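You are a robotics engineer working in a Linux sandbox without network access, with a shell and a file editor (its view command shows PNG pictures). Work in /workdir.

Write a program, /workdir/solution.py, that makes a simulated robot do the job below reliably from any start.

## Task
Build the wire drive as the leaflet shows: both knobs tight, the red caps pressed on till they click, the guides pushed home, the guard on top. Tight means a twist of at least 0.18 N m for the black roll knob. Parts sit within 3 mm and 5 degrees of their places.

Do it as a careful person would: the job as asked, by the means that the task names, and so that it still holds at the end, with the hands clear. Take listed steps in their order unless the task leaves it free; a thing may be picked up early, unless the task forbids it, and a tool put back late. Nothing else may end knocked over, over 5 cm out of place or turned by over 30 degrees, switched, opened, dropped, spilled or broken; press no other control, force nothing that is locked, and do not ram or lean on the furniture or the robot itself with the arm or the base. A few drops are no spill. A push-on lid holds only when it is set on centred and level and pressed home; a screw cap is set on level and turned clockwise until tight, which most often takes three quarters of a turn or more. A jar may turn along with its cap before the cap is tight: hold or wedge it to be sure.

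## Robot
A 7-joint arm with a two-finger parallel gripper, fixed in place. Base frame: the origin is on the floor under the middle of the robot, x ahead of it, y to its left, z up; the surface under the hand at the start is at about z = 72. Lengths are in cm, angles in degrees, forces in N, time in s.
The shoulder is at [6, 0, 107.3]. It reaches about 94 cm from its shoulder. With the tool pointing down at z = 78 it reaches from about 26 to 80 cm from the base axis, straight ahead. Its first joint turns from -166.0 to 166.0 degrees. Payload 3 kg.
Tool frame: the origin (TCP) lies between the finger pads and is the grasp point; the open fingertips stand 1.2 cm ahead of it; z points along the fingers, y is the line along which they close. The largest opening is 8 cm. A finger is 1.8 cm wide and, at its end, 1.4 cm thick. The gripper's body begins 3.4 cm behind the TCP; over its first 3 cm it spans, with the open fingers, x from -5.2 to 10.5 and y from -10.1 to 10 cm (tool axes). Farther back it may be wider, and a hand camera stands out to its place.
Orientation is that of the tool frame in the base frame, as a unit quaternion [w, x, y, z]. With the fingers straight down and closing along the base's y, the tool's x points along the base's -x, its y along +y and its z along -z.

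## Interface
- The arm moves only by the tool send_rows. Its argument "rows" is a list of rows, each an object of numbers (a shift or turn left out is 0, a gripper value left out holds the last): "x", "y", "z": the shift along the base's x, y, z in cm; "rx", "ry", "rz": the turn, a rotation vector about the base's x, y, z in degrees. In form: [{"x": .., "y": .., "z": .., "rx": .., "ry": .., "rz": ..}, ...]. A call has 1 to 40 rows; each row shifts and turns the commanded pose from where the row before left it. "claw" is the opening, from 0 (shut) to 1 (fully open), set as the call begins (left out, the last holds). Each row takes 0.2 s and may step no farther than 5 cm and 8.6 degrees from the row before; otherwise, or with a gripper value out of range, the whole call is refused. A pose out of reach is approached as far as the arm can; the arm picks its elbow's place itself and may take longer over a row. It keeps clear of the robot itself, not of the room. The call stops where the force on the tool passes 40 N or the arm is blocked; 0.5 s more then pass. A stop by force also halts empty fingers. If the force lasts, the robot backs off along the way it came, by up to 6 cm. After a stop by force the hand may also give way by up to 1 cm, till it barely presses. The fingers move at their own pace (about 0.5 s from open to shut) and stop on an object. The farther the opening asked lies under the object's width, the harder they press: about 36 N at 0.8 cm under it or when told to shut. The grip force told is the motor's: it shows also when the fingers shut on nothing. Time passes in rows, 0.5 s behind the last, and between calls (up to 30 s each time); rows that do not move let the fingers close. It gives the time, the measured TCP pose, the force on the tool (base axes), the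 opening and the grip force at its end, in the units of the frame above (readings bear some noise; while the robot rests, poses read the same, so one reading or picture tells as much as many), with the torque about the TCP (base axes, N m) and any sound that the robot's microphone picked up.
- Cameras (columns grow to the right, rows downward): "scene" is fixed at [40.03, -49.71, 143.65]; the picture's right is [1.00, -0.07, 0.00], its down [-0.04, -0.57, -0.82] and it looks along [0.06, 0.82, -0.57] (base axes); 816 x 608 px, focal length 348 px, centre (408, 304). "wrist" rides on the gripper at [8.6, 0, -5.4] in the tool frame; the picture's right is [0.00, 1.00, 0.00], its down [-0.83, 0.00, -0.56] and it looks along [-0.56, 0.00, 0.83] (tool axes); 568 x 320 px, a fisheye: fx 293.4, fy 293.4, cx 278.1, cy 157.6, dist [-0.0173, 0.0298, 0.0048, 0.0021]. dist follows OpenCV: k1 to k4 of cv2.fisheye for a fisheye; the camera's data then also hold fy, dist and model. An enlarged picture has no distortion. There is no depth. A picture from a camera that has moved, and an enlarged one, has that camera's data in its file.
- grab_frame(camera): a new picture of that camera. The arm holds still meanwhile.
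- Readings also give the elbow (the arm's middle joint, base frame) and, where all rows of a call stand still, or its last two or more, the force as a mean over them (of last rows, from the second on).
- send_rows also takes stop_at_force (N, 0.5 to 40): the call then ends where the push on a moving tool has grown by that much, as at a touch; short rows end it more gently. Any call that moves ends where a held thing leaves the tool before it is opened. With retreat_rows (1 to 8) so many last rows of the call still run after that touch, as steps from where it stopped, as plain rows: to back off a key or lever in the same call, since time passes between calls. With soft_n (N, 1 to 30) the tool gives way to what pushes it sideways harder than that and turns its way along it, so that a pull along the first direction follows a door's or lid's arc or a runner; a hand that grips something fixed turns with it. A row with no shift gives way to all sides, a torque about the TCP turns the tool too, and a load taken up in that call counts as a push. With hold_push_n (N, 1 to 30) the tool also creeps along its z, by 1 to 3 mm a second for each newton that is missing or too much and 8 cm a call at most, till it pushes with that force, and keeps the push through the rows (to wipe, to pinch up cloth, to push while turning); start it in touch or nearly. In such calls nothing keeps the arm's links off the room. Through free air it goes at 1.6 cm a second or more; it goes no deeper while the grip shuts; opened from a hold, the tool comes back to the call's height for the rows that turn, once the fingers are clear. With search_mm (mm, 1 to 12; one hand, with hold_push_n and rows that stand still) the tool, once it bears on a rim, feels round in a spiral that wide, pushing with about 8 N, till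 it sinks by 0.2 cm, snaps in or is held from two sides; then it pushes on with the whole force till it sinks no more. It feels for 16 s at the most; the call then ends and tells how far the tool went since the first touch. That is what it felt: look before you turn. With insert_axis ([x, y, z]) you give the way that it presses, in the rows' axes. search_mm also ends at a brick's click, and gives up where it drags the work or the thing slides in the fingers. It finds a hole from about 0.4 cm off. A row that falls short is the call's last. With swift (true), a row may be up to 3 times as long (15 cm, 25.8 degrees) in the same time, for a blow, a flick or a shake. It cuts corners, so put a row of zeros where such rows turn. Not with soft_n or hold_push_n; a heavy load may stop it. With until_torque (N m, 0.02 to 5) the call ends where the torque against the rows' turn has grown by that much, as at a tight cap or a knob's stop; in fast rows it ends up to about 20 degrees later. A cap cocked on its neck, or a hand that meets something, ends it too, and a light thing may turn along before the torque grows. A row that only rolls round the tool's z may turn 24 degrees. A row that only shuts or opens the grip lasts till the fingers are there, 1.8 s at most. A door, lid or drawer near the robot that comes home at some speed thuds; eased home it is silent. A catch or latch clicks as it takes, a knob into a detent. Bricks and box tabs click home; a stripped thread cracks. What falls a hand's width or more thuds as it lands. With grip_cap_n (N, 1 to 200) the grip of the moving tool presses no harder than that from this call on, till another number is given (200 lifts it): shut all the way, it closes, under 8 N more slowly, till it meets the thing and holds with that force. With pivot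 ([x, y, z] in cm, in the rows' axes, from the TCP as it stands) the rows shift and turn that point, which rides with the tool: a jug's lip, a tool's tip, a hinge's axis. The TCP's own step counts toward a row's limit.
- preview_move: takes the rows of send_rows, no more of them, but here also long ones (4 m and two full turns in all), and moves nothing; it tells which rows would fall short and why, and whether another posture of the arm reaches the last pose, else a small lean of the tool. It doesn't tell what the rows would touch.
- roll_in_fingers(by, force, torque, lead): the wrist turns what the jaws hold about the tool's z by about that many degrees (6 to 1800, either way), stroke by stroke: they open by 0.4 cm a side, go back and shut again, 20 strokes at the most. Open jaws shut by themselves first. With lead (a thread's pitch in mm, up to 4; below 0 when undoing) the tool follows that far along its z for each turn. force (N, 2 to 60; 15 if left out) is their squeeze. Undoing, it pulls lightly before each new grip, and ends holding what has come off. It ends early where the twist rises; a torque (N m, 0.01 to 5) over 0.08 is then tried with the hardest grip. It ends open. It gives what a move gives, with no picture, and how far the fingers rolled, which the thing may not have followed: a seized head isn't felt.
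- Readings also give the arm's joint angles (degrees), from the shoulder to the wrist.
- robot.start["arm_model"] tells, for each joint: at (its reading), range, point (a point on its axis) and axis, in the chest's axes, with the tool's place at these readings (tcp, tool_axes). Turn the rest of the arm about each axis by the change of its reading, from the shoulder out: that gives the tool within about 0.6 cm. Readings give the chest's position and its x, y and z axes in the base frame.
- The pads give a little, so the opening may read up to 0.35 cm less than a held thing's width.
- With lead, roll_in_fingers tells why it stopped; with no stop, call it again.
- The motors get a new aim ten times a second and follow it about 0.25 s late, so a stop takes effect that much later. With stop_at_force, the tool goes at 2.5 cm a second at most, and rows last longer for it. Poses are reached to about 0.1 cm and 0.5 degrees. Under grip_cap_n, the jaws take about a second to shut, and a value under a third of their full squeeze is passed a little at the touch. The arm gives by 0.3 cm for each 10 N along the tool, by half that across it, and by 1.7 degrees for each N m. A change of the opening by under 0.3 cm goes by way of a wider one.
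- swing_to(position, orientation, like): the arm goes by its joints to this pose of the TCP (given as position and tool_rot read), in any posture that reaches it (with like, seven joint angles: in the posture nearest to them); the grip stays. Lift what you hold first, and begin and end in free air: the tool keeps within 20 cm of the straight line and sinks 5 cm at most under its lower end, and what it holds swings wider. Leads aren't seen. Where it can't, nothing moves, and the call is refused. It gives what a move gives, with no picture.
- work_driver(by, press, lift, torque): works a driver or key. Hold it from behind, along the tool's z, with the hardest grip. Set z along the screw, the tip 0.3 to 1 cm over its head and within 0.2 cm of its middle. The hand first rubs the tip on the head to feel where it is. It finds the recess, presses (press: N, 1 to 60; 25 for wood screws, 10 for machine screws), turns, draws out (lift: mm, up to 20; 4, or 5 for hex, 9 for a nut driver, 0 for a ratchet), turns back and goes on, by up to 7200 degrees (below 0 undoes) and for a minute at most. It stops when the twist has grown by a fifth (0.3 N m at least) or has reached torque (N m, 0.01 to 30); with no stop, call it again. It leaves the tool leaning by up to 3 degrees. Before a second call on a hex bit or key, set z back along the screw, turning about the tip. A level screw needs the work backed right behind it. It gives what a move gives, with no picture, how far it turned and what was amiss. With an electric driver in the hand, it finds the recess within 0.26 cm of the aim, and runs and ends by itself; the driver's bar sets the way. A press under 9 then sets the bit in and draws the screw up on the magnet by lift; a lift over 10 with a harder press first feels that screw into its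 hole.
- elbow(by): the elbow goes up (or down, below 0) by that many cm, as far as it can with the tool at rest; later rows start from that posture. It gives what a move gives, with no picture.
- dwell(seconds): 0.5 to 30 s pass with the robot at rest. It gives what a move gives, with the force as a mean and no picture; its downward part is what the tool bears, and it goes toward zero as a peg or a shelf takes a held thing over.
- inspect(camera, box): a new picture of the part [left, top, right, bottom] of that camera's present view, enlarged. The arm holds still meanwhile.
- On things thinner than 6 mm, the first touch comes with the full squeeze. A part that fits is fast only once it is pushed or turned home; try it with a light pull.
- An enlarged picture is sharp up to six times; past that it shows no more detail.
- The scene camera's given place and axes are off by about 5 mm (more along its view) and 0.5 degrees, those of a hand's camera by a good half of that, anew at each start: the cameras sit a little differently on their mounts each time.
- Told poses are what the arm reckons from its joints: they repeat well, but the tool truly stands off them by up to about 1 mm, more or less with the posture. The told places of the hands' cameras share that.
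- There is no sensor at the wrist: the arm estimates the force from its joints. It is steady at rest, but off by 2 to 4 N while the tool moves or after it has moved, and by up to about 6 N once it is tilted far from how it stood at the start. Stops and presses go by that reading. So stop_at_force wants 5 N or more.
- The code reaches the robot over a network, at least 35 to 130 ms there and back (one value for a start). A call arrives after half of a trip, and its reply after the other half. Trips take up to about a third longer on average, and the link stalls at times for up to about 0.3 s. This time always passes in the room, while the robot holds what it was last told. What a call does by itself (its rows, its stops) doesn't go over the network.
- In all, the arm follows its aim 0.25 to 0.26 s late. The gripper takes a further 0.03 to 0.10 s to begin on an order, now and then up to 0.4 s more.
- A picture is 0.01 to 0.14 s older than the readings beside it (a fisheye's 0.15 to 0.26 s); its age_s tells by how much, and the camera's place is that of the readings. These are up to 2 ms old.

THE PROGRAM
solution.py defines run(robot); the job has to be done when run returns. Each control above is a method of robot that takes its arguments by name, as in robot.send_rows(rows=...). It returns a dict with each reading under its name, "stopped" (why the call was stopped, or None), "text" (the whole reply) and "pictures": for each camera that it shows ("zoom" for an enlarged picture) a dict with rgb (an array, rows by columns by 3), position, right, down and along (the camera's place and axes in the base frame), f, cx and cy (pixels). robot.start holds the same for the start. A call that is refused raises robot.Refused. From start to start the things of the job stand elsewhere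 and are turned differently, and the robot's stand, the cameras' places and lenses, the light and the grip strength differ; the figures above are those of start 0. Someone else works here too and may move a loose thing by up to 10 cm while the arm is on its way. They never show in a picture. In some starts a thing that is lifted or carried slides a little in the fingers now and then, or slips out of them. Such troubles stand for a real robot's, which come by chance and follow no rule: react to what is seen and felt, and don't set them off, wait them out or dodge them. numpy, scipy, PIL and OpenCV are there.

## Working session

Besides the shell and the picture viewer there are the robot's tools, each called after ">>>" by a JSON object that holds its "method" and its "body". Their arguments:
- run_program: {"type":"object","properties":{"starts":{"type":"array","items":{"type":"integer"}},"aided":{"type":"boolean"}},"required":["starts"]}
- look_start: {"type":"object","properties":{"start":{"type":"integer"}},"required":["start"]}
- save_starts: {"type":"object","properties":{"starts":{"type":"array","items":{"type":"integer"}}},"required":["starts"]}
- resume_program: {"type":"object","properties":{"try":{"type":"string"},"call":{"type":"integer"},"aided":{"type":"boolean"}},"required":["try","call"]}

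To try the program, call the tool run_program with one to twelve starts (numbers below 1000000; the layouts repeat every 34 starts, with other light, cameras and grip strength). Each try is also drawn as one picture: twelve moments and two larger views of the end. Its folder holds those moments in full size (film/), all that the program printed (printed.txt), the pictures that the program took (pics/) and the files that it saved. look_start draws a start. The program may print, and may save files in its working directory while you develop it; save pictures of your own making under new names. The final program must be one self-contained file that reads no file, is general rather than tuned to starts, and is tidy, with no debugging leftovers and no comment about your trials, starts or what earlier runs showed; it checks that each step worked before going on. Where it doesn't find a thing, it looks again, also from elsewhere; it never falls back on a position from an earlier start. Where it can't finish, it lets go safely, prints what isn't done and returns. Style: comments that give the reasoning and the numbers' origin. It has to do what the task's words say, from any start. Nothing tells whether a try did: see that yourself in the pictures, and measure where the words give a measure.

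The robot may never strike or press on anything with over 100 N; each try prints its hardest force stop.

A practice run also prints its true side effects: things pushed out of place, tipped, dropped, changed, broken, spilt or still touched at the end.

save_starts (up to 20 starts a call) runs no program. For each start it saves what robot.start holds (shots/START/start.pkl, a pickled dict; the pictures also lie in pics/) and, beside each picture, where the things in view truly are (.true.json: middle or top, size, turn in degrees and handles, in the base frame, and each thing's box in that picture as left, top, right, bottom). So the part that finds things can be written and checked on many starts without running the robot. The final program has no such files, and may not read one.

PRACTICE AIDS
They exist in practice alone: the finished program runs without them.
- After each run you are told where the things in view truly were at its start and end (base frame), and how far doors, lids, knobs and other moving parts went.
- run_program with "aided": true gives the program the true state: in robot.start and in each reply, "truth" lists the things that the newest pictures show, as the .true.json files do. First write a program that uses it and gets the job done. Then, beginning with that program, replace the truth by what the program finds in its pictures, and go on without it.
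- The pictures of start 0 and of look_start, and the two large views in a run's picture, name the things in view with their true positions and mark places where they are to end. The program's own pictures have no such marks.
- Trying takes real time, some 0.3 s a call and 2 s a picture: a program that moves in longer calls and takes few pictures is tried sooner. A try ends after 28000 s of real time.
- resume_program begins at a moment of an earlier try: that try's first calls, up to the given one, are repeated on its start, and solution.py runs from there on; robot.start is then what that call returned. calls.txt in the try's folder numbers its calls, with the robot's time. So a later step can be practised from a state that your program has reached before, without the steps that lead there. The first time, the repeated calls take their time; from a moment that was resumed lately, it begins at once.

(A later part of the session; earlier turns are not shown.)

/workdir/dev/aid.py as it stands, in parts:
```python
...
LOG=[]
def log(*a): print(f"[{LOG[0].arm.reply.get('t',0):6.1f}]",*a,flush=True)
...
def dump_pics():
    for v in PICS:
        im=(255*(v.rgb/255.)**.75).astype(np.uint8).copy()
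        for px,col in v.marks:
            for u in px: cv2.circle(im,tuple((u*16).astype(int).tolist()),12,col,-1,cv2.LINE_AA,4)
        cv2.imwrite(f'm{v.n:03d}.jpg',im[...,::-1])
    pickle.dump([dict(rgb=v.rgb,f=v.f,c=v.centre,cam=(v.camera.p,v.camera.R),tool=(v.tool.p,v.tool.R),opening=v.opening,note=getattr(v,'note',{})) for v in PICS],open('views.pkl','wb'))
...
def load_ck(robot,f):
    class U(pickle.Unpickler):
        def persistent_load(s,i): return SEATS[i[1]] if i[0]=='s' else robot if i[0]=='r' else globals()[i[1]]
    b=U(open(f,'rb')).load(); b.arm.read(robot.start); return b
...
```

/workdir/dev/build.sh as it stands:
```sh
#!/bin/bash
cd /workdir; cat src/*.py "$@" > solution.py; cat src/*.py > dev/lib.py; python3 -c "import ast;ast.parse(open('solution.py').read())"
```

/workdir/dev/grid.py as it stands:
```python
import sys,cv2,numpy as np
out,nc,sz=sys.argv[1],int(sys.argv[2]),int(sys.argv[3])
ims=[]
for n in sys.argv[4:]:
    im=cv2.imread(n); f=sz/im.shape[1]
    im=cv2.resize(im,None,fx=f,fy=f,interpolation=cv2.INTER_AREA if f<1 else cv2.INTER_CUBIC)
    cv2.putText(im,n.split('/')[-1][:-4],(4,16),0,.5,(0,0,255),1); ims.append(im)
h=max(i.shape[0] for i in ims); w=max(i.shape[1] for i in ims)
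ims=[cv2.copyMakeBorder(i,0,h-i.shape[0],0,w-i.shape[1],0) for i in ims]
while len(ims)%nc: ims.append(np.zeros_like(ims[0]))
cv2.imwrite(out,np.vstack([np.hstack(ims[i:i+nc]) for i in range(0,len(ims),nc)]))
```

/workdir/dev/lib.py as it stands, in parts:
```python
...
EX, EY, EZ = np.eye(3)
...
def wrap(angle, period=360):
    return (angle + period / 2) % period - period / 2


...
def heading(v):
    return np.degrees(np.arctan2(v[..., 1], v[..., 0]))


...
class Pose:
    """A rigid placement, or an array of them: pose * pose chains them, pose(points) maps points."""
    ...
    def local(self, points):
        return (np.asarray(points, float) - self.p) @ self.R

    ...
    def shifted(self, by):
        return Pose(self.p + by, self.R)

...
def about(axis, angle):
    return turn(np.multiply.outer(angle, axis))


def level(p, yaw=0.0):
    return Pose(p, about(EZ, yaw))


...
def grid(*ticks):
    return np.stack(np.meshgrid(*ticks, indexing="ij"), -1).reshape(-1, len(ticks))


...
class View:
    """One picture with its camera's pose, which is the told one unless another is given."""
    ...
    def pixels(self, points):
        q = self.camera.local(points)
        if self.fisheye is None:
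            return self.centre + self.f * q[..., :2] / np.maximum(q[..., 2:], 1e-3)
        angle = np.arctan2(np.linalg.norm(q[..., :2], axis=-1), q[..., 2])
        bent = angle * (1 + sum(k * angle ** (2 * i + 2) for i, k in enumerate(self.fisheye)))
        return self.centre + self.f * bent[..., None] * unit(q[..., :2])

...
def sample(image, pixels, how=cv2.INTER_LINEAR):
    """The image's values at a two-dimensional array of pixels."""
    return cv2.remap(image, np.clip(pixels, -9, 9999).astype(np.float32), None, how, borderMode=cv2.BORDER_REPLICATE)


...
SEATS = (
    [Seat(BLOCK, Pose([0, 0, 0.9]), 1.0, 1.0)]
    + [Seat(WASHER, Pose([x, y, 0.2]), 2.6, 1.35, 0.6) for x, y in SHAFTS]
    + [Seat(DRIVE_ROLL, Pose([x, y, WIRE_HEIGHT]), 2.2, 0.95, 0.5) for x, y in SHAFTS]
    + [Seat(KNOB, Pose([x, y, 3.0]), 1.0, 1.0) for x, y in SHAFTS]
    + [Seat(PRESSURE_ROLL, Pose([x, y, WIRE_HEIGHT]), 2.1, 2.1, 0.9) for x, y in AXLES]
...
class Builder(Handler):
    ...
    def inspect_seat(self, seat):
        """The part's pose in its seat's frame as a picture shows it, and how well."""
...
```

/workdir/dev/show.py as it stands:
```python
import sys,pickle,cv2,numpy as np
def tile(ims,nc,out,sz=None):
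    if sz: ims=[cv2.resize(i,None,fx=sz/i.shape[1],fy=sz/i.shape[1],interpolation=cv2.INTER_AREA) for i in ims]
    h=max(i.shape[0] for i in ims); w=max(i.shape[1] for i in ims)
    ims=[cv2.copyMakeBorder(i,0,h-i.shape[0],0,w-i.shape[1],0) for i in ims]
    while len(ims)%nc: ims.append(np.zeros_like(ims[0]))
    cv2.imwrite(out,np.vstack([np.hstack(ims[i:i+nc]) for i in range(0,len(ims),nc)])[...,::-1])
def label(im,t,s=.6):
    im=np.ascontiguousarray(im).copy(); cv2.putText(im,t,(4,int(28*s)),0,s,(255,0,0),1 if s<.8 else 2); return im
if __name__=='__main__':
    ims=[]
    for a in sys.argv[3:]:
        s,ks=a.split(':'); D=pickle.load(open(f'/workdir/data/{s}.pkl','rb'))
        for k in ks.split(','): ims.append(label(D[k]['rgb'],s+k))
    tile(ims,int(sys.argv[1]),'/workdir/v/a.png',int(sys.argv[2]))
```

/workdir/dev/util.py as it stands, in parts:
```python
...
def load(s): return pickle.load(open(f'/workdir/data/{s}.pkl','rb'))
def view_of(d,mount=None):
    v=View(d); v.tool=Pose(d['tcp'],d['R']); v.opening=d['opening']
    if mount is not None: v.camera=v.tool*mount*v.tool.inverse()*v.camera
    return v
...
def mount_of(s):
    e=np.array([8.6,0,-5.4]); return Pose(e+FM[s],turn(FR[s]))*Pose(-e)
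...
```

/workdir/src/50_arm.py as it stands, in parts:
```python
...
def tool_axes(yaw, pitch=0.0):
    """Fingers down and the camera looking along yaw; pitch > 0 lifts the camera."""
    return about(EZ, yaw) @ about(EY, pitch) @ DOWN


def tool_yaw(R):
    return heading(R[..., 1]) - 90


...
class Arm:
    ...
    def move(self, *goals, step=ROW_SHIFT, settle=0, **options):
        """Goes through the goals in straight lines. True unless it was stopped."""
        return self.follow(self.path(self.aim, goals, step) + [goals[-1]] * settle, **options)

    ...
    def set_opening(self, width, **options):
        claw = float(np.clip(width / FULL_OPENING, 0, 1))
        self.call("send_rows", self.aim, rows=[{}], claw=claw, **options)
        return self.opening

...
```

>>> {"method": "run_program", "body": {"starts": [30], "aided": true}}

```text
start 30: the program ran to its end; ended at 678 s after 561 calls; force stops 0; side effects: none; picture: runs/017_start30/film.png
truly, at the start (base frame, cm): wire drive housing middle [55.0, 42.3, 78.1], turned -42.0 degrees; brass thrust washer middle [26.7, 51.8, 74.2], turned -45.0 degrees; blue drive roll middle [19.9, 50.1, 72.6], turned -134.0 degrees; black pressure roll middle [57.8, 8.7, 72.6], turned -141.0 degrees; brass thrust washer middle [32.7, 45.8, 74.2], turned -45.0 degrees; blue drive roll middle [44.8, 23.8, 72.6], turned -7.0 degrees; black pressure roll middle [42.9, 34.6, 72.6], turned 160.0 degrees; white inlet guide middle [41.2, 65.7, 73.9], turned 45.0 degrees; brass outlet guide middle [63.8, 20.8, 73.9], turned -136.0 degrees; brass guide block middle [26.7, 44.3, 73.9], turned -63.0 degrees; amber guard middle [71.8, 28.3, 75.2], turned -46.0 degrees; black roll knob middle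 [42.6, 73.7, 73.4], turned -176.0 degrees; red axle cap middle [69.7, 44.7, 72.7], turned 69.0 degrees; black roll knob middle [40.7, 28.1, 73.4], turned 3.0 degrees; red axle cap middle [60.1, 25.6, 73.9], turned -129.0 degrees; roll board middle [36.8, 55.9, 73.3], turned -45.0 degrees
truly, at the end (base frame, cm): wire drive housing middle [54.8, 42.2, 78.1], turned -43.0 degrees; blue drive roll middle [49.0, 40.9, 79.2], turned 137.0 degrees; black pressure roll middle [51.7, 43.9, 79.2], turned 25.0 degrees; blue drive roll middle [53.9, 36.3, 79.2], turned 77.0 degrees; black pressure roll middle [56.7, 39.3, 79.2], turned 152.0 degrees; white inlet guide middle [47.5, 45.1, 79.2], turned 62.0 degrees; brass outlet guide middle [58.1, 35.1, 79.2], turned -150.0 degrees; brass guide block middle [52.8, 40.1, 79.1], turned -43.0 degrees; amber guard middle [52.8, 40.1, 84.4], turned -43.0 degrees; black roll knob middle [53.9, 36.3, 81.2], turned -175.0 degrees; red axle cap middle [51.8, 43.9, 80.7], turned -66.0 degrees; black roll knob middle [49.0, 40.9, 81.2], turned 48.0 degrees; red axle cap middle [56.7, 39.3, 80.7], turned 159.0 degrees; guard board middle [66.7, 23.4, 73.1], turned -46.0 degrees; roll board middle [36.8, 55.9, 73.3], turned -45.0 degrees; wire drive leaflet middle [73.0, 63.3, 85.3], turned -39.0 degrees
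'braguide', 0.77, [63.75, 20.71, 73.93], 90)]
[ 613.0]   plan 3.16 [65.01  19.356 74.948] yaw -227 [-1.522  0.     1.461] askew 75
[ 617.1]   found #81 0.2s [('braguide', 0.57, [63.58, 20.96, 73.84], 89)]
[ 623.4]   hold #82 a=0.96 open 1.36 [-1.488  0.001  1.433] axis [ 0.968  0.003 -0.251] spin 0.7
[ 623.4] checkpoint 12_0h
[ 623.4]   seating 1.16 yaw -180
[ 625.3]   hold #83 a=0.91 open 1.36 [-1.465  0.001  1.422] axis [ 0.968  0.002 -0.251] spin 0.7
[ 625.3]   housing #83 a=0.79 [52.897 40.101 78.163] [ -0.3  -0.1 -43.3]
[ 627.7]   hold #84 a=0.94 open 1.36 [-1.448 -0.006  1.412] axis [ 0.968  0.005 -0.25 ] spin 0.7
[ 627.7]   housing #84 a=0.72 [52.913 40.092 78.197] [ -0.2  -0.1 -43.4]
[ 632.1]   proud 1.98 F [ 1.1  1.6 -0.6]
[ 634.8]   proud 0.08 F [ 2.2  1.7 -4. ]
[ 635.9]   proud 0.04 F [ 1.6 -0.1 -3.6]
[ 637.1]   proud -0.05 F [ 3.2  0.8 -3.3]
[ 638.3]   proud -0.1 F [ 4.4  0.8 -4.1]
[ 639.5]   proud -0.1 F [ 4.2  0.1 -2.4]
[ 640.7]   proud -0.11 F [ 6.  -1.8 -3. ]
[ 641.9]   proud -0.11 F [ 5.6 -3.6 -2.6]
[ 643.1]   proud -0.11 F [ 7.5 -4.5 -2.9]
[ 644.3]   proud -0.11 F [ 9.3 -4.6 -4.1]
[ 645.5]   proud -0.12 F [ 9.2 -7.  -3.7]
[ 646.6]   proud -0.12 F [11.3 -8.2 -3.5]
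[ 647.8]   proud -0.14 F [13.3 -7.5 -4.3]
[ 649.0]   proud -0.15 F [13.3 -9.7 -4.1]
[ 649.0]   hold #85 a=0.93 open 1.36 [-1.471 -0.003  1.44 ] axis [ 0.967  0.003 -0.256] spin 0.7
[ 649.0]   housing #85 a=0.78 [52.899 40.121 78.228] [ -0.2  -0.1 -43.4]
[ 649.0]   proud -0.14 F [13.3 -9.7 -4.1]
[ 653.8]   housing #86 a=0.72 [52.856 40.117 78.236] [ -0.2  -0.  -43.3]
[ 653.8]   seated #86 a=0.68 [ 0.015 -0.     0.094] [ 1.2  0.2 -0. ]
[ 653.8] checkpoint 13_0
[ 653.8] === amber guard [71.8 28.3 75.2]
[ 657.7]   plan 0.06 [71.8  28.3  75.98] yaw 64 [0.   0.   0.78] askew 0
[ 665.8]   hold #87 a=0.77 open 2.09 [ 0.128 -0.003  0.709] axis [-0.008 -0.001 -1.   ] spin -69.5
[ 665.8] checkpoint 13_0h
[ 665.8]   seating 0.06 yaw 111
[ 668.3]   hold #88 a=0.74 open 2.09 [ 0.134 -0.003  0.703] axis [-0.009 -0.002 -1.   ] spin -69.5
[ 668.3]   housing #88 a=0.81 [52.905 40.039 78.183] [ -0.2  -0.  -43.4]
[ 670.8]   hold #89 a=0.75 open 2.09 [ 0.114 -0.001  0.718] axis [-0.008  0.    -1.   ] spin -69.5
[ 670.8]   housing #89 a=0.81 [52.876 40.076 78.201] [ -0.2  -0.  -43.4]
[ 672.6]   proud 1.19 F [-0.9  3.3 -0.4]
[ 674.4]   proud 0.23 F [-1.9  1.6  1.3]
[ 677.6]   housing #90 a=0.77 [52.867 40.075 78.192] [ -0.2   0.  -43.4]
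[ 677.6]   seated #90 a=0.86 [ 0.01  -0.04  -0.014] [0.  0.1 0. ]
```

```bash
cd /workdir; grep -n "twist\|screwed\|sweep\|SETBACK\|seated\|===" runs/017_start30/printed.txt | cut -c1-130 | cut -d: -f2-; awk '/=== red axle/{c++} c==1' runs/017_start30/printed.txt | grep -v "found\|hold #\|housing #" | cut -c1-420 | head -30
```

```text
[   2.2] === brass guide block [26.7 44.3 73.9]
[  37.8]   seated #7 a=0.89 [ 0.002  0.002 -0.07 ] [ 0.1 -1.2  0. ]
[  37.8] === brass thrust washer [26.7 51.8 74.2]
[  62.3]   seated #13 a=0.88 [-0.004  0.003  0.018] [-0.8 -1.8  0. ]
[  62.3] === brass thrust washer [32.7 45.8 74.2]
[  90.2]   seated #19 a=0.44 [-0.003  0.02   0.434] [ 0.5  0.3 -0. ]
[  90.2] === blue drive roll [19.9 50.1 72.6]
[ 117.2]   seated #25 a=0.77 [ 0.016 -0.001 -0.037] [-0.2  0.   0.3]
[ 117.2] === blue drive roll [44.8 23.8 72.6]
[ 146.1]   seated #31 a=0.83 [-0.006  0.009  0.005] [ 0.1 -0.2  0.2]
[ 146.1] === black roll knob [42.6 73.7 73.4]
[ 168.1] === black roll knob [40.7 28.1 73.4]
[ 190.6]   sweep [np.int64(-205), np.int64(70)]
[ 216.7]   twist -0.037 grip 24.7 [49.24 40.84 82.76]
[ 292.8]   twist 0.171 grip 24.8 [49.15 40.84 82.74]
[ 293.8]   screwed 0.208
[ 295.8]   seated #40 a=0.72 [ 0.028 -0.005 -0.095] [-0.6  1.8  0.3]
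[ 295.8] === black roll knob [32.202 51.635 74.565]
[ 316.9]   sweep [np.int64(-205), np.int64(70)]
[ 342.4]   twist -0.009 grip 25.4 [54.1  36.28 82.72]
[ 419.0]   twist 0.198 grip 25.0 [54.   36.29 82.73]
[ 420.0]   screwed 0.207
[ 422.0]   seated #46 a=0.68 [ 0.021 -0.01  -0.039] [-0.1  0.5  0.3]
[ 422.0] === black pressure roll [57.8  8.7 72.6]
[ 450.5]   seated #52 a=0.82 [ 0.002 -0.009 -0.013] [-0.  -0.1 -0. ]
[ 450.5] === black pressure roll [42.9 34.6 72.6]
[ 477.1]   seated #58 a=0.93 [-0.02  -0.002 -0.027] [ 0.3  0.1 -0. ]
[ 477.1] === red axle cap [69.7 44.7 72.7]
[ 523.6]   seated #65 a=0.65 [-0.025  0.02   0.064] [-0.6  0.6 -0. ]
[ 523.6] === red axle cap [60.1 25.6 73.9]
[ 566.0]   seated #72 a=0.63 [-0.027  0.018  0.024] [ 0.2 -0.2  0. ]
[ 566.0] === white inlet guide [41.2 65.7 73.9]
[ 608.1]   seated #79 a=0.75 [-0.006  0.035 -0.077] [-0.1 -1.   0. ]
[ 608.1] === brass outlet guide [63.8 20.8 73.9]
[ 653.8]   seated #86 a=0.68 [ 0.015 -0.     0.094] [ 1.2  0.2 -0. ]
[ 653.8] === amber guard [71.8 28.3 75.2]
[ 677.6]   seated #90 a=0.86 [ 0.01  -0.04  -0.014] [0.  0.1 0. ]
[ 477.1] === red axle cap [69.7 44.7 72.7]
[ 480.2]   plan 1.24 [69.726 44.679 73.403] yaw -200 [ 0.001 -0.001  0.88 ] askew 0
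[ 491.3] checkpoint 9_0h
[ 491.3]   seating 0.45 yaw 70
[ 502.6]   proud 1.0 F [-0.2 -0.1  0.1]
[ 504.5]    send_rows n=5 {'stop_at_force': 8} -> [51.46 43.78 82.21] err [0.003 0.001 0.327] F [0.  1.3 2. ] M [-0.16, 0.02, -0.01] op 1.73 | ['stopped in row 5: the force on the tool changed by as much as was asked; the commanded pose now lies on the ro']
[ 504.5]   proud 0.49 F [0.  1.3 2. ]
[ 505.7]   proud 0.48 F [0.3 1.  3.5]
[ 506.9]   proud 0.47 F [-0.2  0.3  5.8]
[ 508.1]   proud 0.45 F [-0.5  0.2  8. ]
[ 509.3]   proud 0.45 F [-0.   2.   8.7]
[ 510.4]   proud 0.43 F [-1.2  1.2 10.8]
[ 511.6]   proud 0.19 F [-0.2 -0.6  8.7]
[ 512.8]   proud 0.0 F [3.9 1.8 5.2]
[ 514.0]   proud -0.19 F [4.5 2.  3.6]
[ 515.2]   proud -0.24 F [4.2 3.2 3.1]
[ 516.4]   proud -0.28 F [5.2 2.1 5.3]
[ 517.6]   proud -0.32 F [4.1 2.8 6.4]
[ 518.8]   proud -0.33 F [6.  3.7 8.4]
[ 518.8]   proud -0.21 F [6.  3.7 8.4]
[ 523.6]   seated #65 a=0.65 [-0.025  0.02   0.064] [-0.6  0.6 -0. ]
[ 523.6] checkpoint 10_0
```

View /workdir/runs/017_start30/m086.jpg

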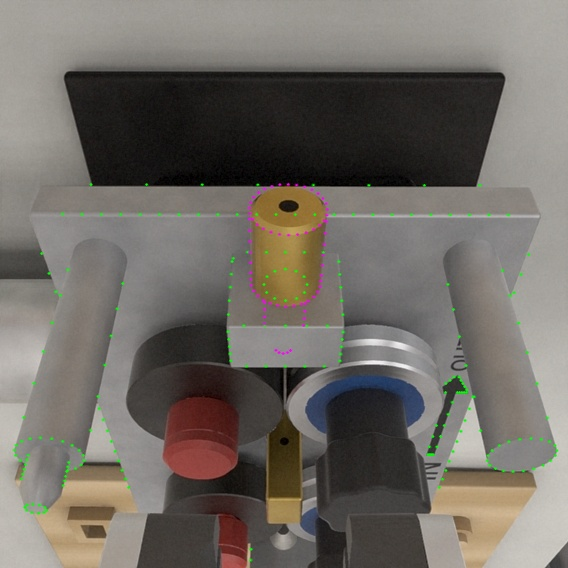

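```bash
cd /workdir && python3 dev/grid.py v/g.jpg 2 568 runs/017_start30/m019.jpg runs/017_start30/m072.jpg; grep -n "checkpoint 1[01]_0" runs/017_start30/printed.txt; grep -n " 566.0 \| 523.6 \| 496.\| 477.1 " runs/017_start30/calls.txt; awk '/=== red axle/{c++} c==2' runs/017_start30/printed.txt | grep "proud" | head -16| cut -c9-60 | tr '\n' ';'; echo; awk '/=== white/{c++} c==1' runs/017_start30/printed.txt | grep "proud" | head -15| cut -c9-60 | tr '\n' ';'
```

```text
204:[ 523.6] checkpoint 10_0
210:[ 535.2] checkpoint 10_0h
236:[ 566.0] checkpoint 11_0
242:[ 578.1] checkpoint 11_0h
384:384 477.1 s send_rows
397:397 496.0 s inspect
398:398 496.9 s send_rows
423:423 523.6 s send_rows
462:462 566.0 s send_rows
   proud 1.03 F [1.  3.7 0.9];   proud 0.5 F [-0.6  4.3  2.5];   proud 0.49 F [-0.4  4.7  4. ];   proud 0.48 F [0.8 4.4 5.3];   proud 0.47 F [-1.9  2.9  7.6];   proud 0.47 F [-0.2  4.3  8.2];   proud 0.43 F [-1.6  1.8 10.4];   proud 0.35 F [-3.4  3.4 11.4];   proud 0.22 F [-2.8  3.5 11.4];   proud 0.04 F [3.  3.5 8. ];   proud -0.15 F [6.4 4.4 6.2];   proud -0.28 F [6.7 4.3 5. ];   proud -0.33 F [5.8 3.8 7.4];   proud -0.34 F [7.5 4.7 7.6];   proud -0.22 F [7.5 4.7 7.6];   proud 1.96 F [-1.4  2.4  0.3];
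   proud 1.96 F [-1.4  2.4  0.3];   proud 0.2 F [-2.2  2.9 -2.6];   proud 0.06 F [-2.   3.1 -2.4];   proud 0.05 F [-1.9  2.9 -2.5];   proud 0.05 F [-3.9  4.4 -2.4];   proud 0.05 F [-5.5  6.  -2.7];   proud 0.05 F [-5.1  8.7 -3. ];   proud 0.05 F [-7.4  8.2 -2.6];   proud 0.05 F [-9.2 10.  -1.5];   proud 0.04 F [-8.8 12.5 -2.3];   proud 0.04 F [-10.9  11.5  -2.1];   proud 0.03 F [-12.5  12.9  -2.3];   proud -0.01 F [-12.3  15.3  -2.6];   proud -0.03 F [-14.7  14.5  -1.7];   proud -0.01 F [-14.7  14.5  -1.7];
```

View /workdir/v/g.jpg

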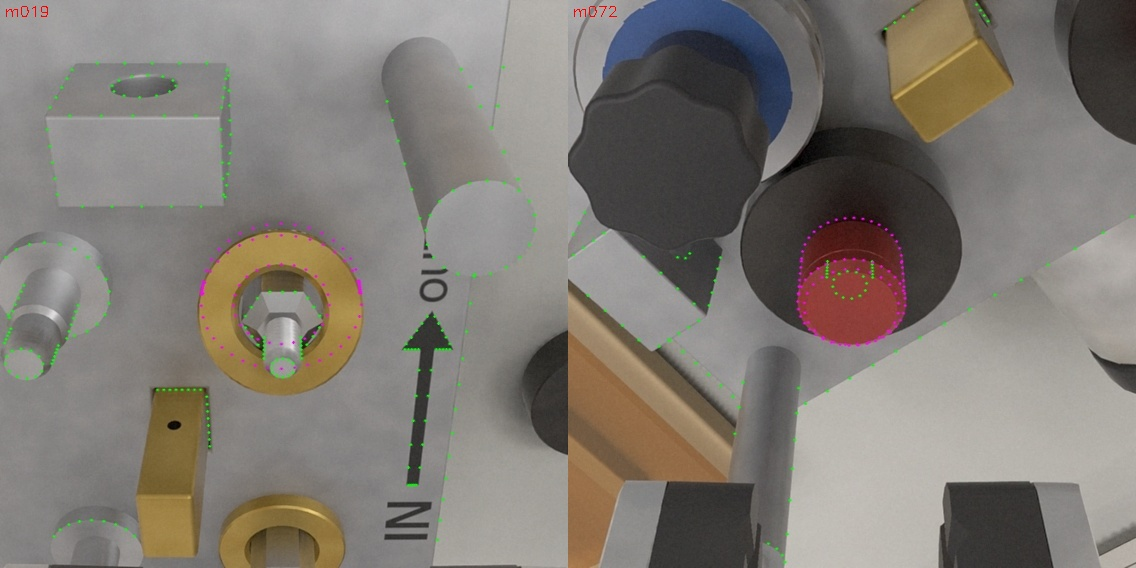

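```bash
cd /workdir && awk '/=== brass thrust/{c++} c>=1' runs/017_start30/printed.txt | grep "hold #\|proud\|plan" | head -14 | cut -c1-120; cat > dev/x2.py <<'E'
def run(robot):
    b=load_ck(robot,'/workdir/runs/017_start30/ck_11_0.pkl'); LOG.append(b); arm=b.arm
    try:
      for seat in (SEATS[10],SEATS[9]):
        home=b.bench.housing*seat.pose; tool=Pose(home.p+EZ*(0.7+1.2),tool_axes(tool_yaw(arm.aim.R)))
        arm.set_opening(0); arm.move(tool.shifted(EZ*6)); arm.move(tool.shifted(EZ*.5),step=2)
        for i in range(24):
            arm.move(arm.aim.shifted(-EZ*.08),settle=2); log(round(arm.pose.p[2]-tool.p[2],2),arm.force.round(1),arm.reply['text'].split('chest axes')[1][70:],[k for k in arm.reply if k not in robot.start])
            if arm.force[2]>32: break
        arm.move(tool.shifted(EZ*6)); arm.set_opening(5); b.bench.done.remove(seat); b.inspect_seat(seat); b.bench.done.append(seat)
    finally: dump_pics()
E
dev/build.sh dev/aid.py dev/x2.py
```

```text
[  40.9]   plan 2.84 [26.75  51.695 75.126] yaw 70 [0.023 0.003 0.879] askew 5
[  50.0]   hold #10 a=0.80 open 2.68 [-0.027 -0.013  0.843] axis [-0.06  -0.005 -0.998] spin -110.0
[  52.7]   hold #11 a=0.92 open 2.67 [-0.052 -0.015  0.864] axis [-0.055 -0.006 -0.998] spin -110.0
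[  54.9]   hold #12 a=0.92 open 2.67 [-0.043  0.005  0.876] axis [-0.049 -0.002 -0.999] spin -110.0
[  57.5]   proud 1.54 F [-1.7  0.3  1.2]
[  59.1]   proud 0.58 F [-2.7  3.2  2.2]
[  65.8]   plan 2.7 [32.743 45.728 75.255] yaw 90 [-0.026 -0.008  1.029] askew 0
[  75.3]   hold #16 a=0.83 open 2.63 [-0.085  0.001  1.04 ] axis [ 0.019  0.008 -1.   ] spin -90.0
[  78.0]   hold #17 a=0.90 open 2.63 [-0.118 -0.002  1.067] axis [ 0.017  0.007 -1.   ] spin -90.0
[  80.5]   hold #18 a=0.88 open 2.63 [-0.107  0.001  1.055] axis [ 0.021  0.007 -1.   ] spin -90.0
[  85.2]   proud 1.54 F [-0.2  2.4 -0.8]
[  87.3]   proud 1.01 F [0.4 2.  0. ]
[  93.3]   plan 3.27 [19.997 50.12  73.425] yaw -159 [ 0.   -0.    0.88] askew 0
[ 104.5]   hold #22 a=0.82 open 3.93 [ 0.047 -0.001  0.858] axis [-0.007  0.001 -1.   ] spin -25.2
```

>>> {"method": "resume_program", "body": {"try": "017_start30", "call": 462}}

```text
start 30: the program ran to its end; ended at 634 s after 60 calls; force stops 0; side effects: none; picture: runs/018_start30/film.png
truly, at the start (base frame, cm): wire drive housing middle [55.0, 42.3, 78.1], turned -42.0 degrees; brass thrust washer middle [26.7, 51.8, 74.2], turned -45.0 degrees; blue drive roll middle [19.9, 50.1, 72.6], turned -134.0 degrees; black pressure roll middle [57.8, 8.7, 72.6], turned -141.0 degrees; brass thrust washer middle [32.7, 45.8, 74.2], turned -45.0 degrees; blue drive roll middle [44.8, 23.8, 72.6], turned -7.0 degrees; black pressure roll middle [42.9, 34.6, 72.6], turned 160.0 degrees; white inlet guide middle [41.2, 65.7, 73.9], turned 45.0 degrees; brass outlet guide middle [63.8, 20.8, 73.9], turned -136.0 degrees; brass guide block middle [26.7, 44.3, 73.9], turned -63.0 degrees; amber guard middle [71.8, 28.3, 75.2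], turned -46.0 degrees; black roll knob middle [42.6, 73.7, 73.4], turned -176.0 degrees; red axle cap middle [69.7, 44.7, 72.7], turned 69.0 degrees; black roll knob middle [40.7, 28.1, 73.4], turned 3.0 degrees; red axle cap middle [60.1, 25.6, 73.9], turned -129.0 degrees; roll board middle [36.8, 55.9, 73.3], turned -45.0 degrees
truly, at the end (base frame, cm): wire drive housing middle [54.9, 42.2, 78.1], turned -43.0 degrees; blue drive roll middle [49.0, 40.9, 79.2], turned 137.0 degrees; black pressure roll middle [51.8, 43.9, 79.2], turned 26.0 degrees; blue drive roll middle [53.9, 36.3, 79.2], turned 77.0 degrees; black pressure roll middle [56.7, 39.3, 79.2], turned 152.0 degrees; white inlet guide middle [41.2, 65.7, 73.9], turned 45.0 degrees; brass outlet guide middle [63.8, 20.8, 73.9], turned -136.0 degrees; brass guide block middle [52.9, 40.1, 79.1], turned -43.0 degrees; amber guard middle [71.8, 28.3, 75.2], turned -46.0 degrees; black roll knob middle [54.0, 36.3, 81.2], turned -175.0 degrees; red axle cap middle [51.8, 43.9, 80.5], turned -66.0 degrees; black roll knob middle [49.0, 40.9, 81.2], turned 48.0 degrees; red axle cap middle [56.7, 39.3, 80.5], turned 159.0 degrees; roll board middle [36.8, 55.9, 73.3], turned -45.0 degrees; wire drive leaflet middle [73.0, 63.3, 85.3], turned -39.0 degrees; guard board middle [66.7, 23.4, 73.1], turned -46.0 degrees
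 force']
[ 572.6] 0.18 [0.8 2.2 0.5]  ['mean force']
[ 573.8] 0.09 [0.4 2.5 0.6]  ['mean force']
[ 575.0] 0.09 [0.3 2.4 1. ]  ['mean force']
[ 576.1] 0.04 [0.2 2.4 1.2]  ['mean force']
[ 577.3] 0.03 [-0.1  2.7  2.5]  ['mean force']
[ 578.5] 0.02 [-0.7  1.7  4.5]  ['mean force']
[ 579.7] 0.01 [-1.6  0.9  6.7]  ['mean force']
[ 580.9] -0.0 [-2.7  0.6  8.8]  ['mean force']
[ 582.1] -0.0 [-2.8  0.7  8.8]  ['mean force']
[ 583.3] -0.08 [-3.8 -0.2  9.4] ard: snap ['mean force', 'heard']
[ 584.5] -0.08 [-3.9 -0.5 11.2]  ['mean force']
[ 585.7] -0.08 [-4.8 -0.8 13.3]  ['mean force']
[ 586.9] -0.09 [-5.3  0.2 14.6]  ['mean force']
[ 588.0] -0.1 [-5.3  0.9 14.5]  ['mean force']
[ 589.2] -0.11 [-3.9 -0.2 15.6]  ['mean force']
[ 590.5] -0.11 [-4.4 -0.2 17. ]  ['mean force']
[ 591.7] -0.11 [-5.1 -1.4 18.9]  ['mean force']
[ 592.9] -0.11 [-5.9 -2.1 21. ]  ['mean force']
[ 594.1] -0.1 [-4.8 -1.9 20.8]  ['mean force']
[ 595.2] -0.1 [-6.1 -2.5 23. ]  ['mean force']
[ 596.5] -0.11 [-4.6 -2.2 24.2]  ['mean force']
[ 597.6] -0.11 [-4.9 -0.6 25.8]  ['mean force']
[ 599.8]   housing #0 a=0.57 [52.847 40.086 78.272] [ -0.3   0.1 -43.3]
[ 599.8]   seated #0 a=0.59 [0.007 0.007 0.021] [ 0.9 -0.1  0. ]
[ 604.4] 0.43 [-0.9  2.3  3.3]  ['mean force']
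[ 605.6] 0.43 [-1.   2.4  3.2]  ['mean force']
[ 606.8] 0.32 [-0.1  2.5  3. ]  ['mean force']
[ 608.0] 0.22 [-0.6  2.7  2.7]  ['mean force']
[ 609.1] 0.1 [-0.6  3.6  2. ]  ['mean force']
[ 610.3] -0.01 [-0.7  2.9  2.1]  ['mean force']
[ 611.5] -0.01 [-0.5  2.6  2.2]  ['mean force']
[ 612.7] -0.03 [-1.1  3.   3.9]  ['mean force']
[ 613.9] -0.04 [-1.5  2.2  5.9]  ['mean force']
[ 615.1] -0.05 [-2.2  1.6  7.4]  ['mean force']
[ 616.3] -0.05 [-2.2  1.7  7.3]  ['mean force']
[ 617.5] -0.06 [-2.7  1.1  9.3]  ['mean force']
[ 618.7] -0.12 [-3.  -0.2  9.9] ard: snap ['mean force', 'heard']
[ 619.9] -0.12 [-3.3 -0.6 11.4]  ['mean force']
[ 621.1] -0.12 [-2.8 -0.4 11.4]  ['mean force']
[ 622.3] -0.12 [-2.9  0.8 12.9]  ['mean force']
[ 623.5] -0.12 [-3.5  0.4 14.6]  ['mean force']
[ 624.7] -0.13 [-4.1 -0.2 17.2]  ['mean force']
[ 625.9] -0.13 [-2.6 -0.  18.8]  ['mean force']
[ 627.1] -0.13 [-1.8 -0.1 18.8]  ['mean force']
[ 628.2] -0.13 [-3.  -0.7 20.5]  ['mean force']
[ 629.5] -0.14 [-3.7 -1.9 22. ]  ['mean force']
[ 630.6] -0.15 [-4.8 -2.7 24.2]  ['mean force']
[ 631.8] -0.15 [-4.4 -2.  24.1]  ['mean force']
[ 634.0]   housing #1 a=0.57 [52.897 40.087 78.14 ] [ -0.3   0.2 -43.4]
[ 634.0]   seated #1 a=0.61 [ 0.005 -0.015  0.035] [ 0.4 -0.   0. ]
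```

```bash
cd /workdir
sed -n '/ 62.3\] ===/,/ 90.2\] ===/p' runs/017_start30/printed.txt | cut -c1-200; sed -n '/ 80.5 /,/ 90.2 /p' runs/017_start30/calls.txt
```

```text
[  62.3] === brass thrust washer [32.7 45.8 74.2]
[  65.8]   found #14 0.3s [('brawasher', 0.62, [32.74, 45.71, 74.23], 2)]
[  65.8]   plan 2.7 [32.743 45.728 75.255] yaw 90 [-0.026 -0.008  1.029] askew 0
[  68.9]   found #15 0.4s [('brawasher', 0.61, [32.72, 45.79, 74.23], 2)]
[  75.3]   hold #16 a=0.83 open 2.63 [-0.085  0.001  1.04 ] axis [ 0.019  0.008 -1.   ] spin -90.0
[  75.3] checkpoint 2_0h
[  75.3]   seating 1.54 yaw 180
[  78.0]   hold #17 a=0.90 open 2.63 [-0.118 -0.002  1.067] axis [ 0.017  0.007 -1.   ] spin -90.0
[  78.0]   housing #17 a=0.84 [53.191 40.022 78.171] [ -0.2  -0.1 -42. ]
[  80.5]   hold #18 a=0.88 open 2.63 [-0.107  0.001  1.055] axis [ 0.021  0.007 -1.   ] spin -90.0
[  80.5]   housing #18 a=0.78 [53.154 40.08  78.198] [ -0.1  -0.1 -42. ]
[  85.2]   proud 1.54 F [-0.2  2.4 -0.8]
[  87.3]    send_rows n=6 {'stop_at_force': 8} -> [54.46 36.25 80.48] err [0.047 0.048 0.514] F [0.4 2.  0. ] M [-0.27, 0.05, 0.02] op 2.63 | ['stopped in row 6: the force on the tool changed by as mu
[  87.3]   proud 1.01 F [0.4 2.  0. ]
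[  90.2]   housing #19 a=0.80 [53.176 40.116 78.198] [ -0.1  -0.1 -42.1]
[  90.2]   seated #19 a=0.44 [-0.003  0.02   0.434] [ 0.5  0.3 -0. ]
[  90.2] checkpoint 3_0
[  90.2] === blue drive roll [19.9 50.1 72.6]
74 80.5 s send_rows
75 80.5 s inspect
76 82.0 s send_rows
77 82.8 s send_rows
78 83.7 s send_rows
79 84.4 s send_rows
80 85.2 s send_rows
81 87.3 s send_rows
82 88.2 s send_rows
83 89.2 s send_rows
84 90.2 s send_rows
```

```bash
cd /workdir && cat dev/util.py dev/collect.py | cut -c1-260; python3 - <<'E'
import pickle,numpy as np,cv2
d=pickle.load(open('data/46.pkl','rb')); print(d.keys())
ims=[]
for k in ['s1','s2','s5','s0','s3','s4']:
    p=d[k]['pictures']['zoom'] if 'pictures' in d[k] else d[k]
    ims.append(cv2.resize(p['rgb'],(400,400),interpolation=cv2.INTER_AREA))
cv2.imwrite('v/g.jpg',np.vstack([np.hstack(ims[:3]),np.hstack(ims[3:])])[...,::-1])
E
```

```text
import sys,pickle,time; sys.path.insert(0,'/workdir/dev')
from lib import *
from show import tile,label
np.set_printoptions(suppress=True,precision=3,linewidth=170)
def load(s): return pickle.load(open(f'/workdir/data/{s}.pkl','rb'))
def view_of(d,mount=None):
    v=View(d); v.tool=Pose(d['tcp'],d['R']); v.opening=d['opening']
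    if mount is not None: v.camera=v.tool*mount*v.tool.inverse()*v.camera
    return v
def overlay(v,items,zoom=2,gamma=.7,screens=Solid()):
    im=cv2.resize((255*(v.rgb/255.)**gamma).astype(np.uint8),None,fx=zoom,fy=zoom,interpolation=cv2.INTER_CUBIC)
    for shape,pose in items:
        for u in v.pixels(pose(shape.visible_edges(v,pose,screens)[:,:3])):
            cv2.circle(im,tuple((((u+.5)*zoom-.5)*16).astype(int).tolist()),20,(0,255,0),-1,cv2.LINE_AA,4)
    return im
FM={36:[0.391,-0.491,-0.48],37:[0.336,-0.133,-0.464],42:[0.282,-0.008,0.042],44:[-0.316,0.275,-0.205],46:[-0.053,-0.291,0.321],52:[0.189,0.07,-0.444]}
FR={36:[0.151,-0.132,-0.018],37:[0.076,-0.134,0.026],42:[0.143,-0.128,0.016],44:[-0.073,0.105,-0.043],46:[0.336,-0.014,0.016],52:[-0.005,0.103,0.026]}
HH={36:[51.602,20.173,78.2,-46.066],37:[18.441,54.652,78.2,-23.493],42:[25.439,51.7,78.2,-0.341],44:[13.772,56.223,78.2,-10.977],46:[23.944,50.685,78.2,-0.049],52:[51.519,27.684,78.2,-40.256]}
def mount_of(s):
    e=np.array([8.6,0,-5.4]); return Pose(e+FM[s],turn(FR[s]))*Pose(-e)
def white_of(D):
    px=np.vstack([D[f's{i}']['rgb'][200:380].reshape(-1,3) for i in range(6)]).astype(float)
    sat=1-px.min(1)/px.max(1).clip(1); return np.median(px[(sat<.3)&(px.mean(1)>np.percentile(px.mean(1),50))],0)

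import pickle,time
def run(robot):
    arm=Arm(robot); K=arm.joints; T=robot.start['truth']; D={'truth':list(T),'start':robot.start}
    def shot(name,P,r):
        v=arm.picture(P,r); D[name]=dict(rgb=v.rgb,f=v.f,cx=v.centre[0],cy=v.centre[1],position=v.told.p,right=v.told.R[:,0],down=v.told.R[:,1],along=v.told.R[:,2],tcp=arm.pose.p,R=arm.pose.R,q=arm.reply['joint angles'],opening=arm.opening,P=P)
        for t in arm.reply.get('truth',[]):
            if not any(t['name']==u['name'] and t['centre']==u['centre'] for u in D['truth']): D['truth'].append(t)
    def go(cands,**kw):
        ok=K.solve(cands)[0]
        if not ok.any(): print('unreachable',cands[0].p); return False
        g=cands[int(np.argmax(ok))]
        if not arm.move(g,settle=1,**kw) or np.linalg.norm(arm.pose.p-g.p)>.3: print('short',g.p,arm.pose.p,arm.reply['stopped'],arm.reply['joint angles'])
        return True
    def aimed(P,d,yaw,pitch=0):
        R=tool_axes(yaw,pitch); return Pose(P-R@(arm.lens.eye+d*arm.lens.camera.axis),R)
    G=[t for t in T if t['name']=='amber guard'][0]; ty=round(G['yaw']/45)*45
    F=level([*G['centre'][:2],72],ty)*Pose([-22,-7,0])
    for i,(u,v) in enumerate([(-22,-11),(-22,10),(0,10),(0,-11),(24,-11),(24,10)]):
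        P=F([u,v,0])
        go([aimed(P,d,ty+90+dy,p) for dy in (0,-20,20,-45,45,-90,90) for p in (20,10,0,-10) for d in (38,)])
        shot(f's{i}',P,24)
    H=[t for t in T if 'housing' in t['name']][0]; c=level(H['centre'],H['yaw'])([0,-2.85,1])
    for i,dy in enumerate([0,90,180,-90]):
        if go([aimed(c,22,K.bearing(c)+dy+e,p) for p in(0,15) for e in (0,-20,20)]): shot(f'h{i}',c,9.5)
        if i==0:
            arm.set_opening(4); shot('f4',arm.pose([0,0,.3]),3.8)
            arm.set_opening(8); shot('f8',arm.pose([0,0,.3]),6.5)
    i=0
    for t in sorted(D['truth'],key=lambda t:K.bearing(np.array(t['centre']))):
        if not any(k in t['name'] for k in ['washer','roll','guide','amber','knob','cap']) or 'board' in t['name']: continue
        c=np.array(t['centre']); b=K.bearing(c); out=turn(EZ*b)@EX
        for j,dy in enumerate([0,70] if i%2 else [70,0]):
            if j and not (t['tilt'] or 'block' in t['name']): continue
            if go([Pose([*(c-k*out)[:2],89.5],tool_axes(b+dy)) for k in [max(0,c@(F.R[:,1])-F.p@F.R[:,1]-12)+e for e in (0,3,6,9,12,-4,-8)]]):
                shot(f'p{i:02d}_{j}',c,3.6 if 'amber' not in t['name'] else 10.5); D[f'p{i:02d}_{j}']['thing']=t
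        i+=1
    pickle.dump(D,open('data.pkl','wb'))
dict_keys(['truth', 'start', 's0', 's1', 's2', 's3', 's4', 's5', 'h0', 'f4', 'f8', 'h1', 'h2', 'h3', 'p00_0', 'p01_0', 'p01_1', 'p02_0', 'p03_0', 'p04_0', 'p05_0', 'p06_0', 'p07_0', 'p07_1', 'p08_0', 'p09_0', 'p10_0', 'p11_0', 'p12_0', 'p12_1', 'p13_0'])
```

View /workdir/v/g.jpg

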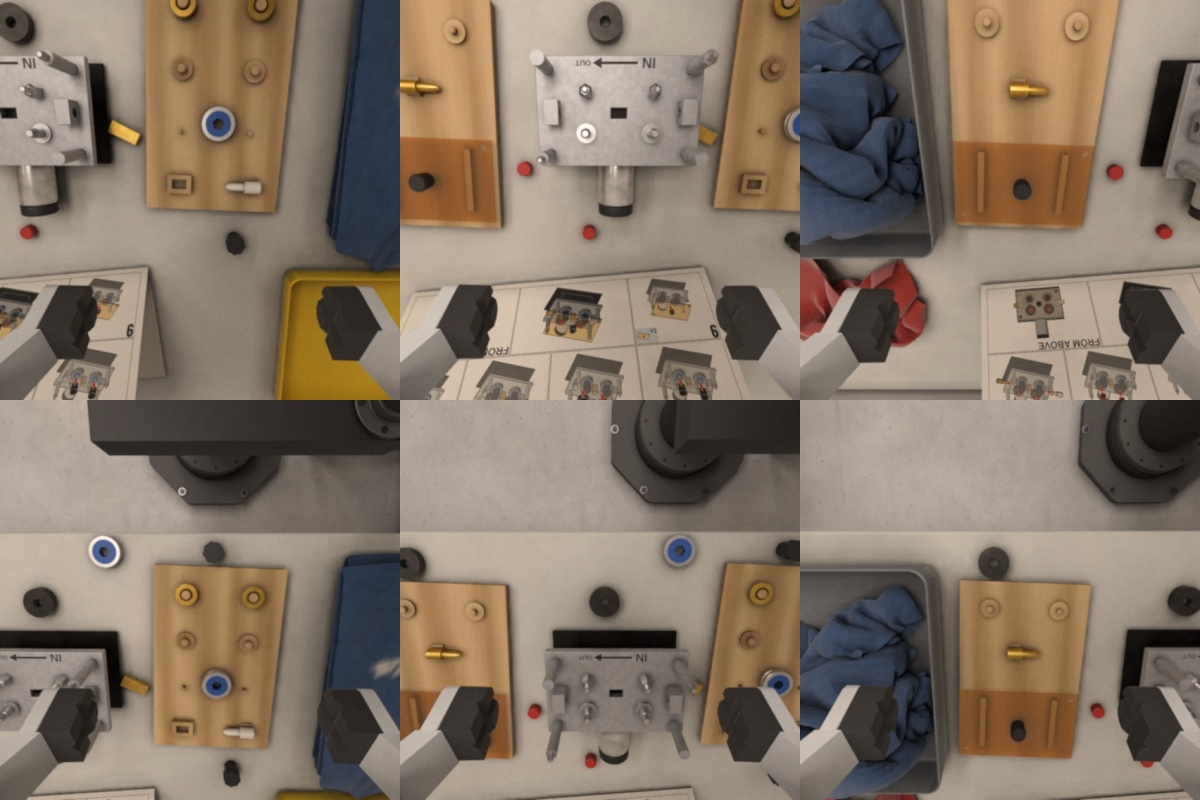

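```bash
cd /workdir && cat > dev/t8.py <<'E'
from util import *
import json
rows=[]
for s in range(34):
    T=json.load(open(f'/workdir/shots/{s}/pics/000_scene.true.json')); T=T if isinstance(T,list) else T['things']
    g=lambda n:next((t for t in T if n in t['name']),None)
    A,B,L,H,G=g('roll board'),g('guard board'),g('leaflet'),g('housing'),g('amber')
    if not(A and B): print(s,'no boards',bool(A),bool(B)); continue
    a,b=np.array(A['centre']),np.array(B['centre']); F=level((a+b)/2,heading(b-a))
    def rel(t): return [*F.local(t['centre'])[:2],wrap(t['yaw']-F.yaw)] if t else [np.nan]*3
    h=level(H['centre'],H['yaw'])([0,-2.85,0]) if H else None
    rows.append([*F.p[:2],F.yaw,np.linalg.norm((b-a)[:2]),rel(A)[2],rel(B)[2],*rel(L),*rel(dict(centre=h,yaw=H['yaw']) if H else None),*level(b,B['yaw']).local(G['centre'])[:2],wrap(G['yaw']-B['yaw'])] if G else [np.nan]*15)
R=np.array(rows); print('x y yaw gap yA yB | L u v yaw | H u v yaw | G'); print(np.nanmin(R,0).round(1)); print(np.nanmax(R,0).round(1)); print(np.isnan(R).sum(0)); print(R[:,[0,1,2]].round(0).astype(int).tolist()); print(R[:,11].round(0))
D=load(46); L=[t for t in D['truth'] if 'leaflet' in t['name']][0]; print(L)
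P=level([*L['centre'][:2],72],L['yaw'])*Pose([0,-9.65,0],about(EX,63.2))
g=grid(np.arange(32,-2,-.08),np.arange(-23,23,.08))[:,::-1]; pts=P(np.c_[g,0*g[:,0]])
ims=[]
for v in [View(D['start']['pictures']['scene']),view_of(D['s2'],mount_of(46))]:
    ims.append(sample(v.rgb,v.pixels(pts).reshape(425,575,2),cv2.INTER_CUBIC))
cv2.imwrite('/workdir/v/g.jpg',np.hstack(ims)[...,::-1])
E
cd dev && python3 t8.py
```

```text
0 no boards False False
1 no boards True False
2 no boards True False
3 no boards False True
4 no boards True False
5 no boards False True
6 no boards True False
7 no boards False True
8 no boards True False
9 no boards True False
10 no boards True False
11 no boards False False
12 no boards False True
13 no boards False False
14 no boards False True
15 no boards False True
16 no boards True False
17 no boards False False
18 no boards False True
19 no boards False True
20 no boards True False
21 no boards False True
22 no boards True False
23 no boards True False
24 no boards True False
25 no boards True False
26 no boards False True
27 no boards False True
28 no boards True False
29 no boards True False
30 no boards True False
31 no boards False False
32 no boards False False
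33 no boards True False
x y yaw gap yA yB | L u v yaw | H u v yaw | GTraceback (most recent call last):
  File "/workdir/dev/t8.py", line 13, in <module>
    R=np.array(rows); print('x y yaw gap yA yB | L u v yaw | H u v yaw | G'); print(np.nanmin(R,0).round(1)); print(np.nanmax(R,0).round(1)); print(np.isnan(R).sum(0)); print(R[:,[0,1,2]].round(0).astype(int).tolist()); print(R[:,11].round(0))
                                                                                    ~~~~~~~~~^^^^^
    res = np.fmin.reduce(a, axis=axis, out=out, **kwargs)
ValueError: zero-size array to reduction operation fmin which has no identity
```

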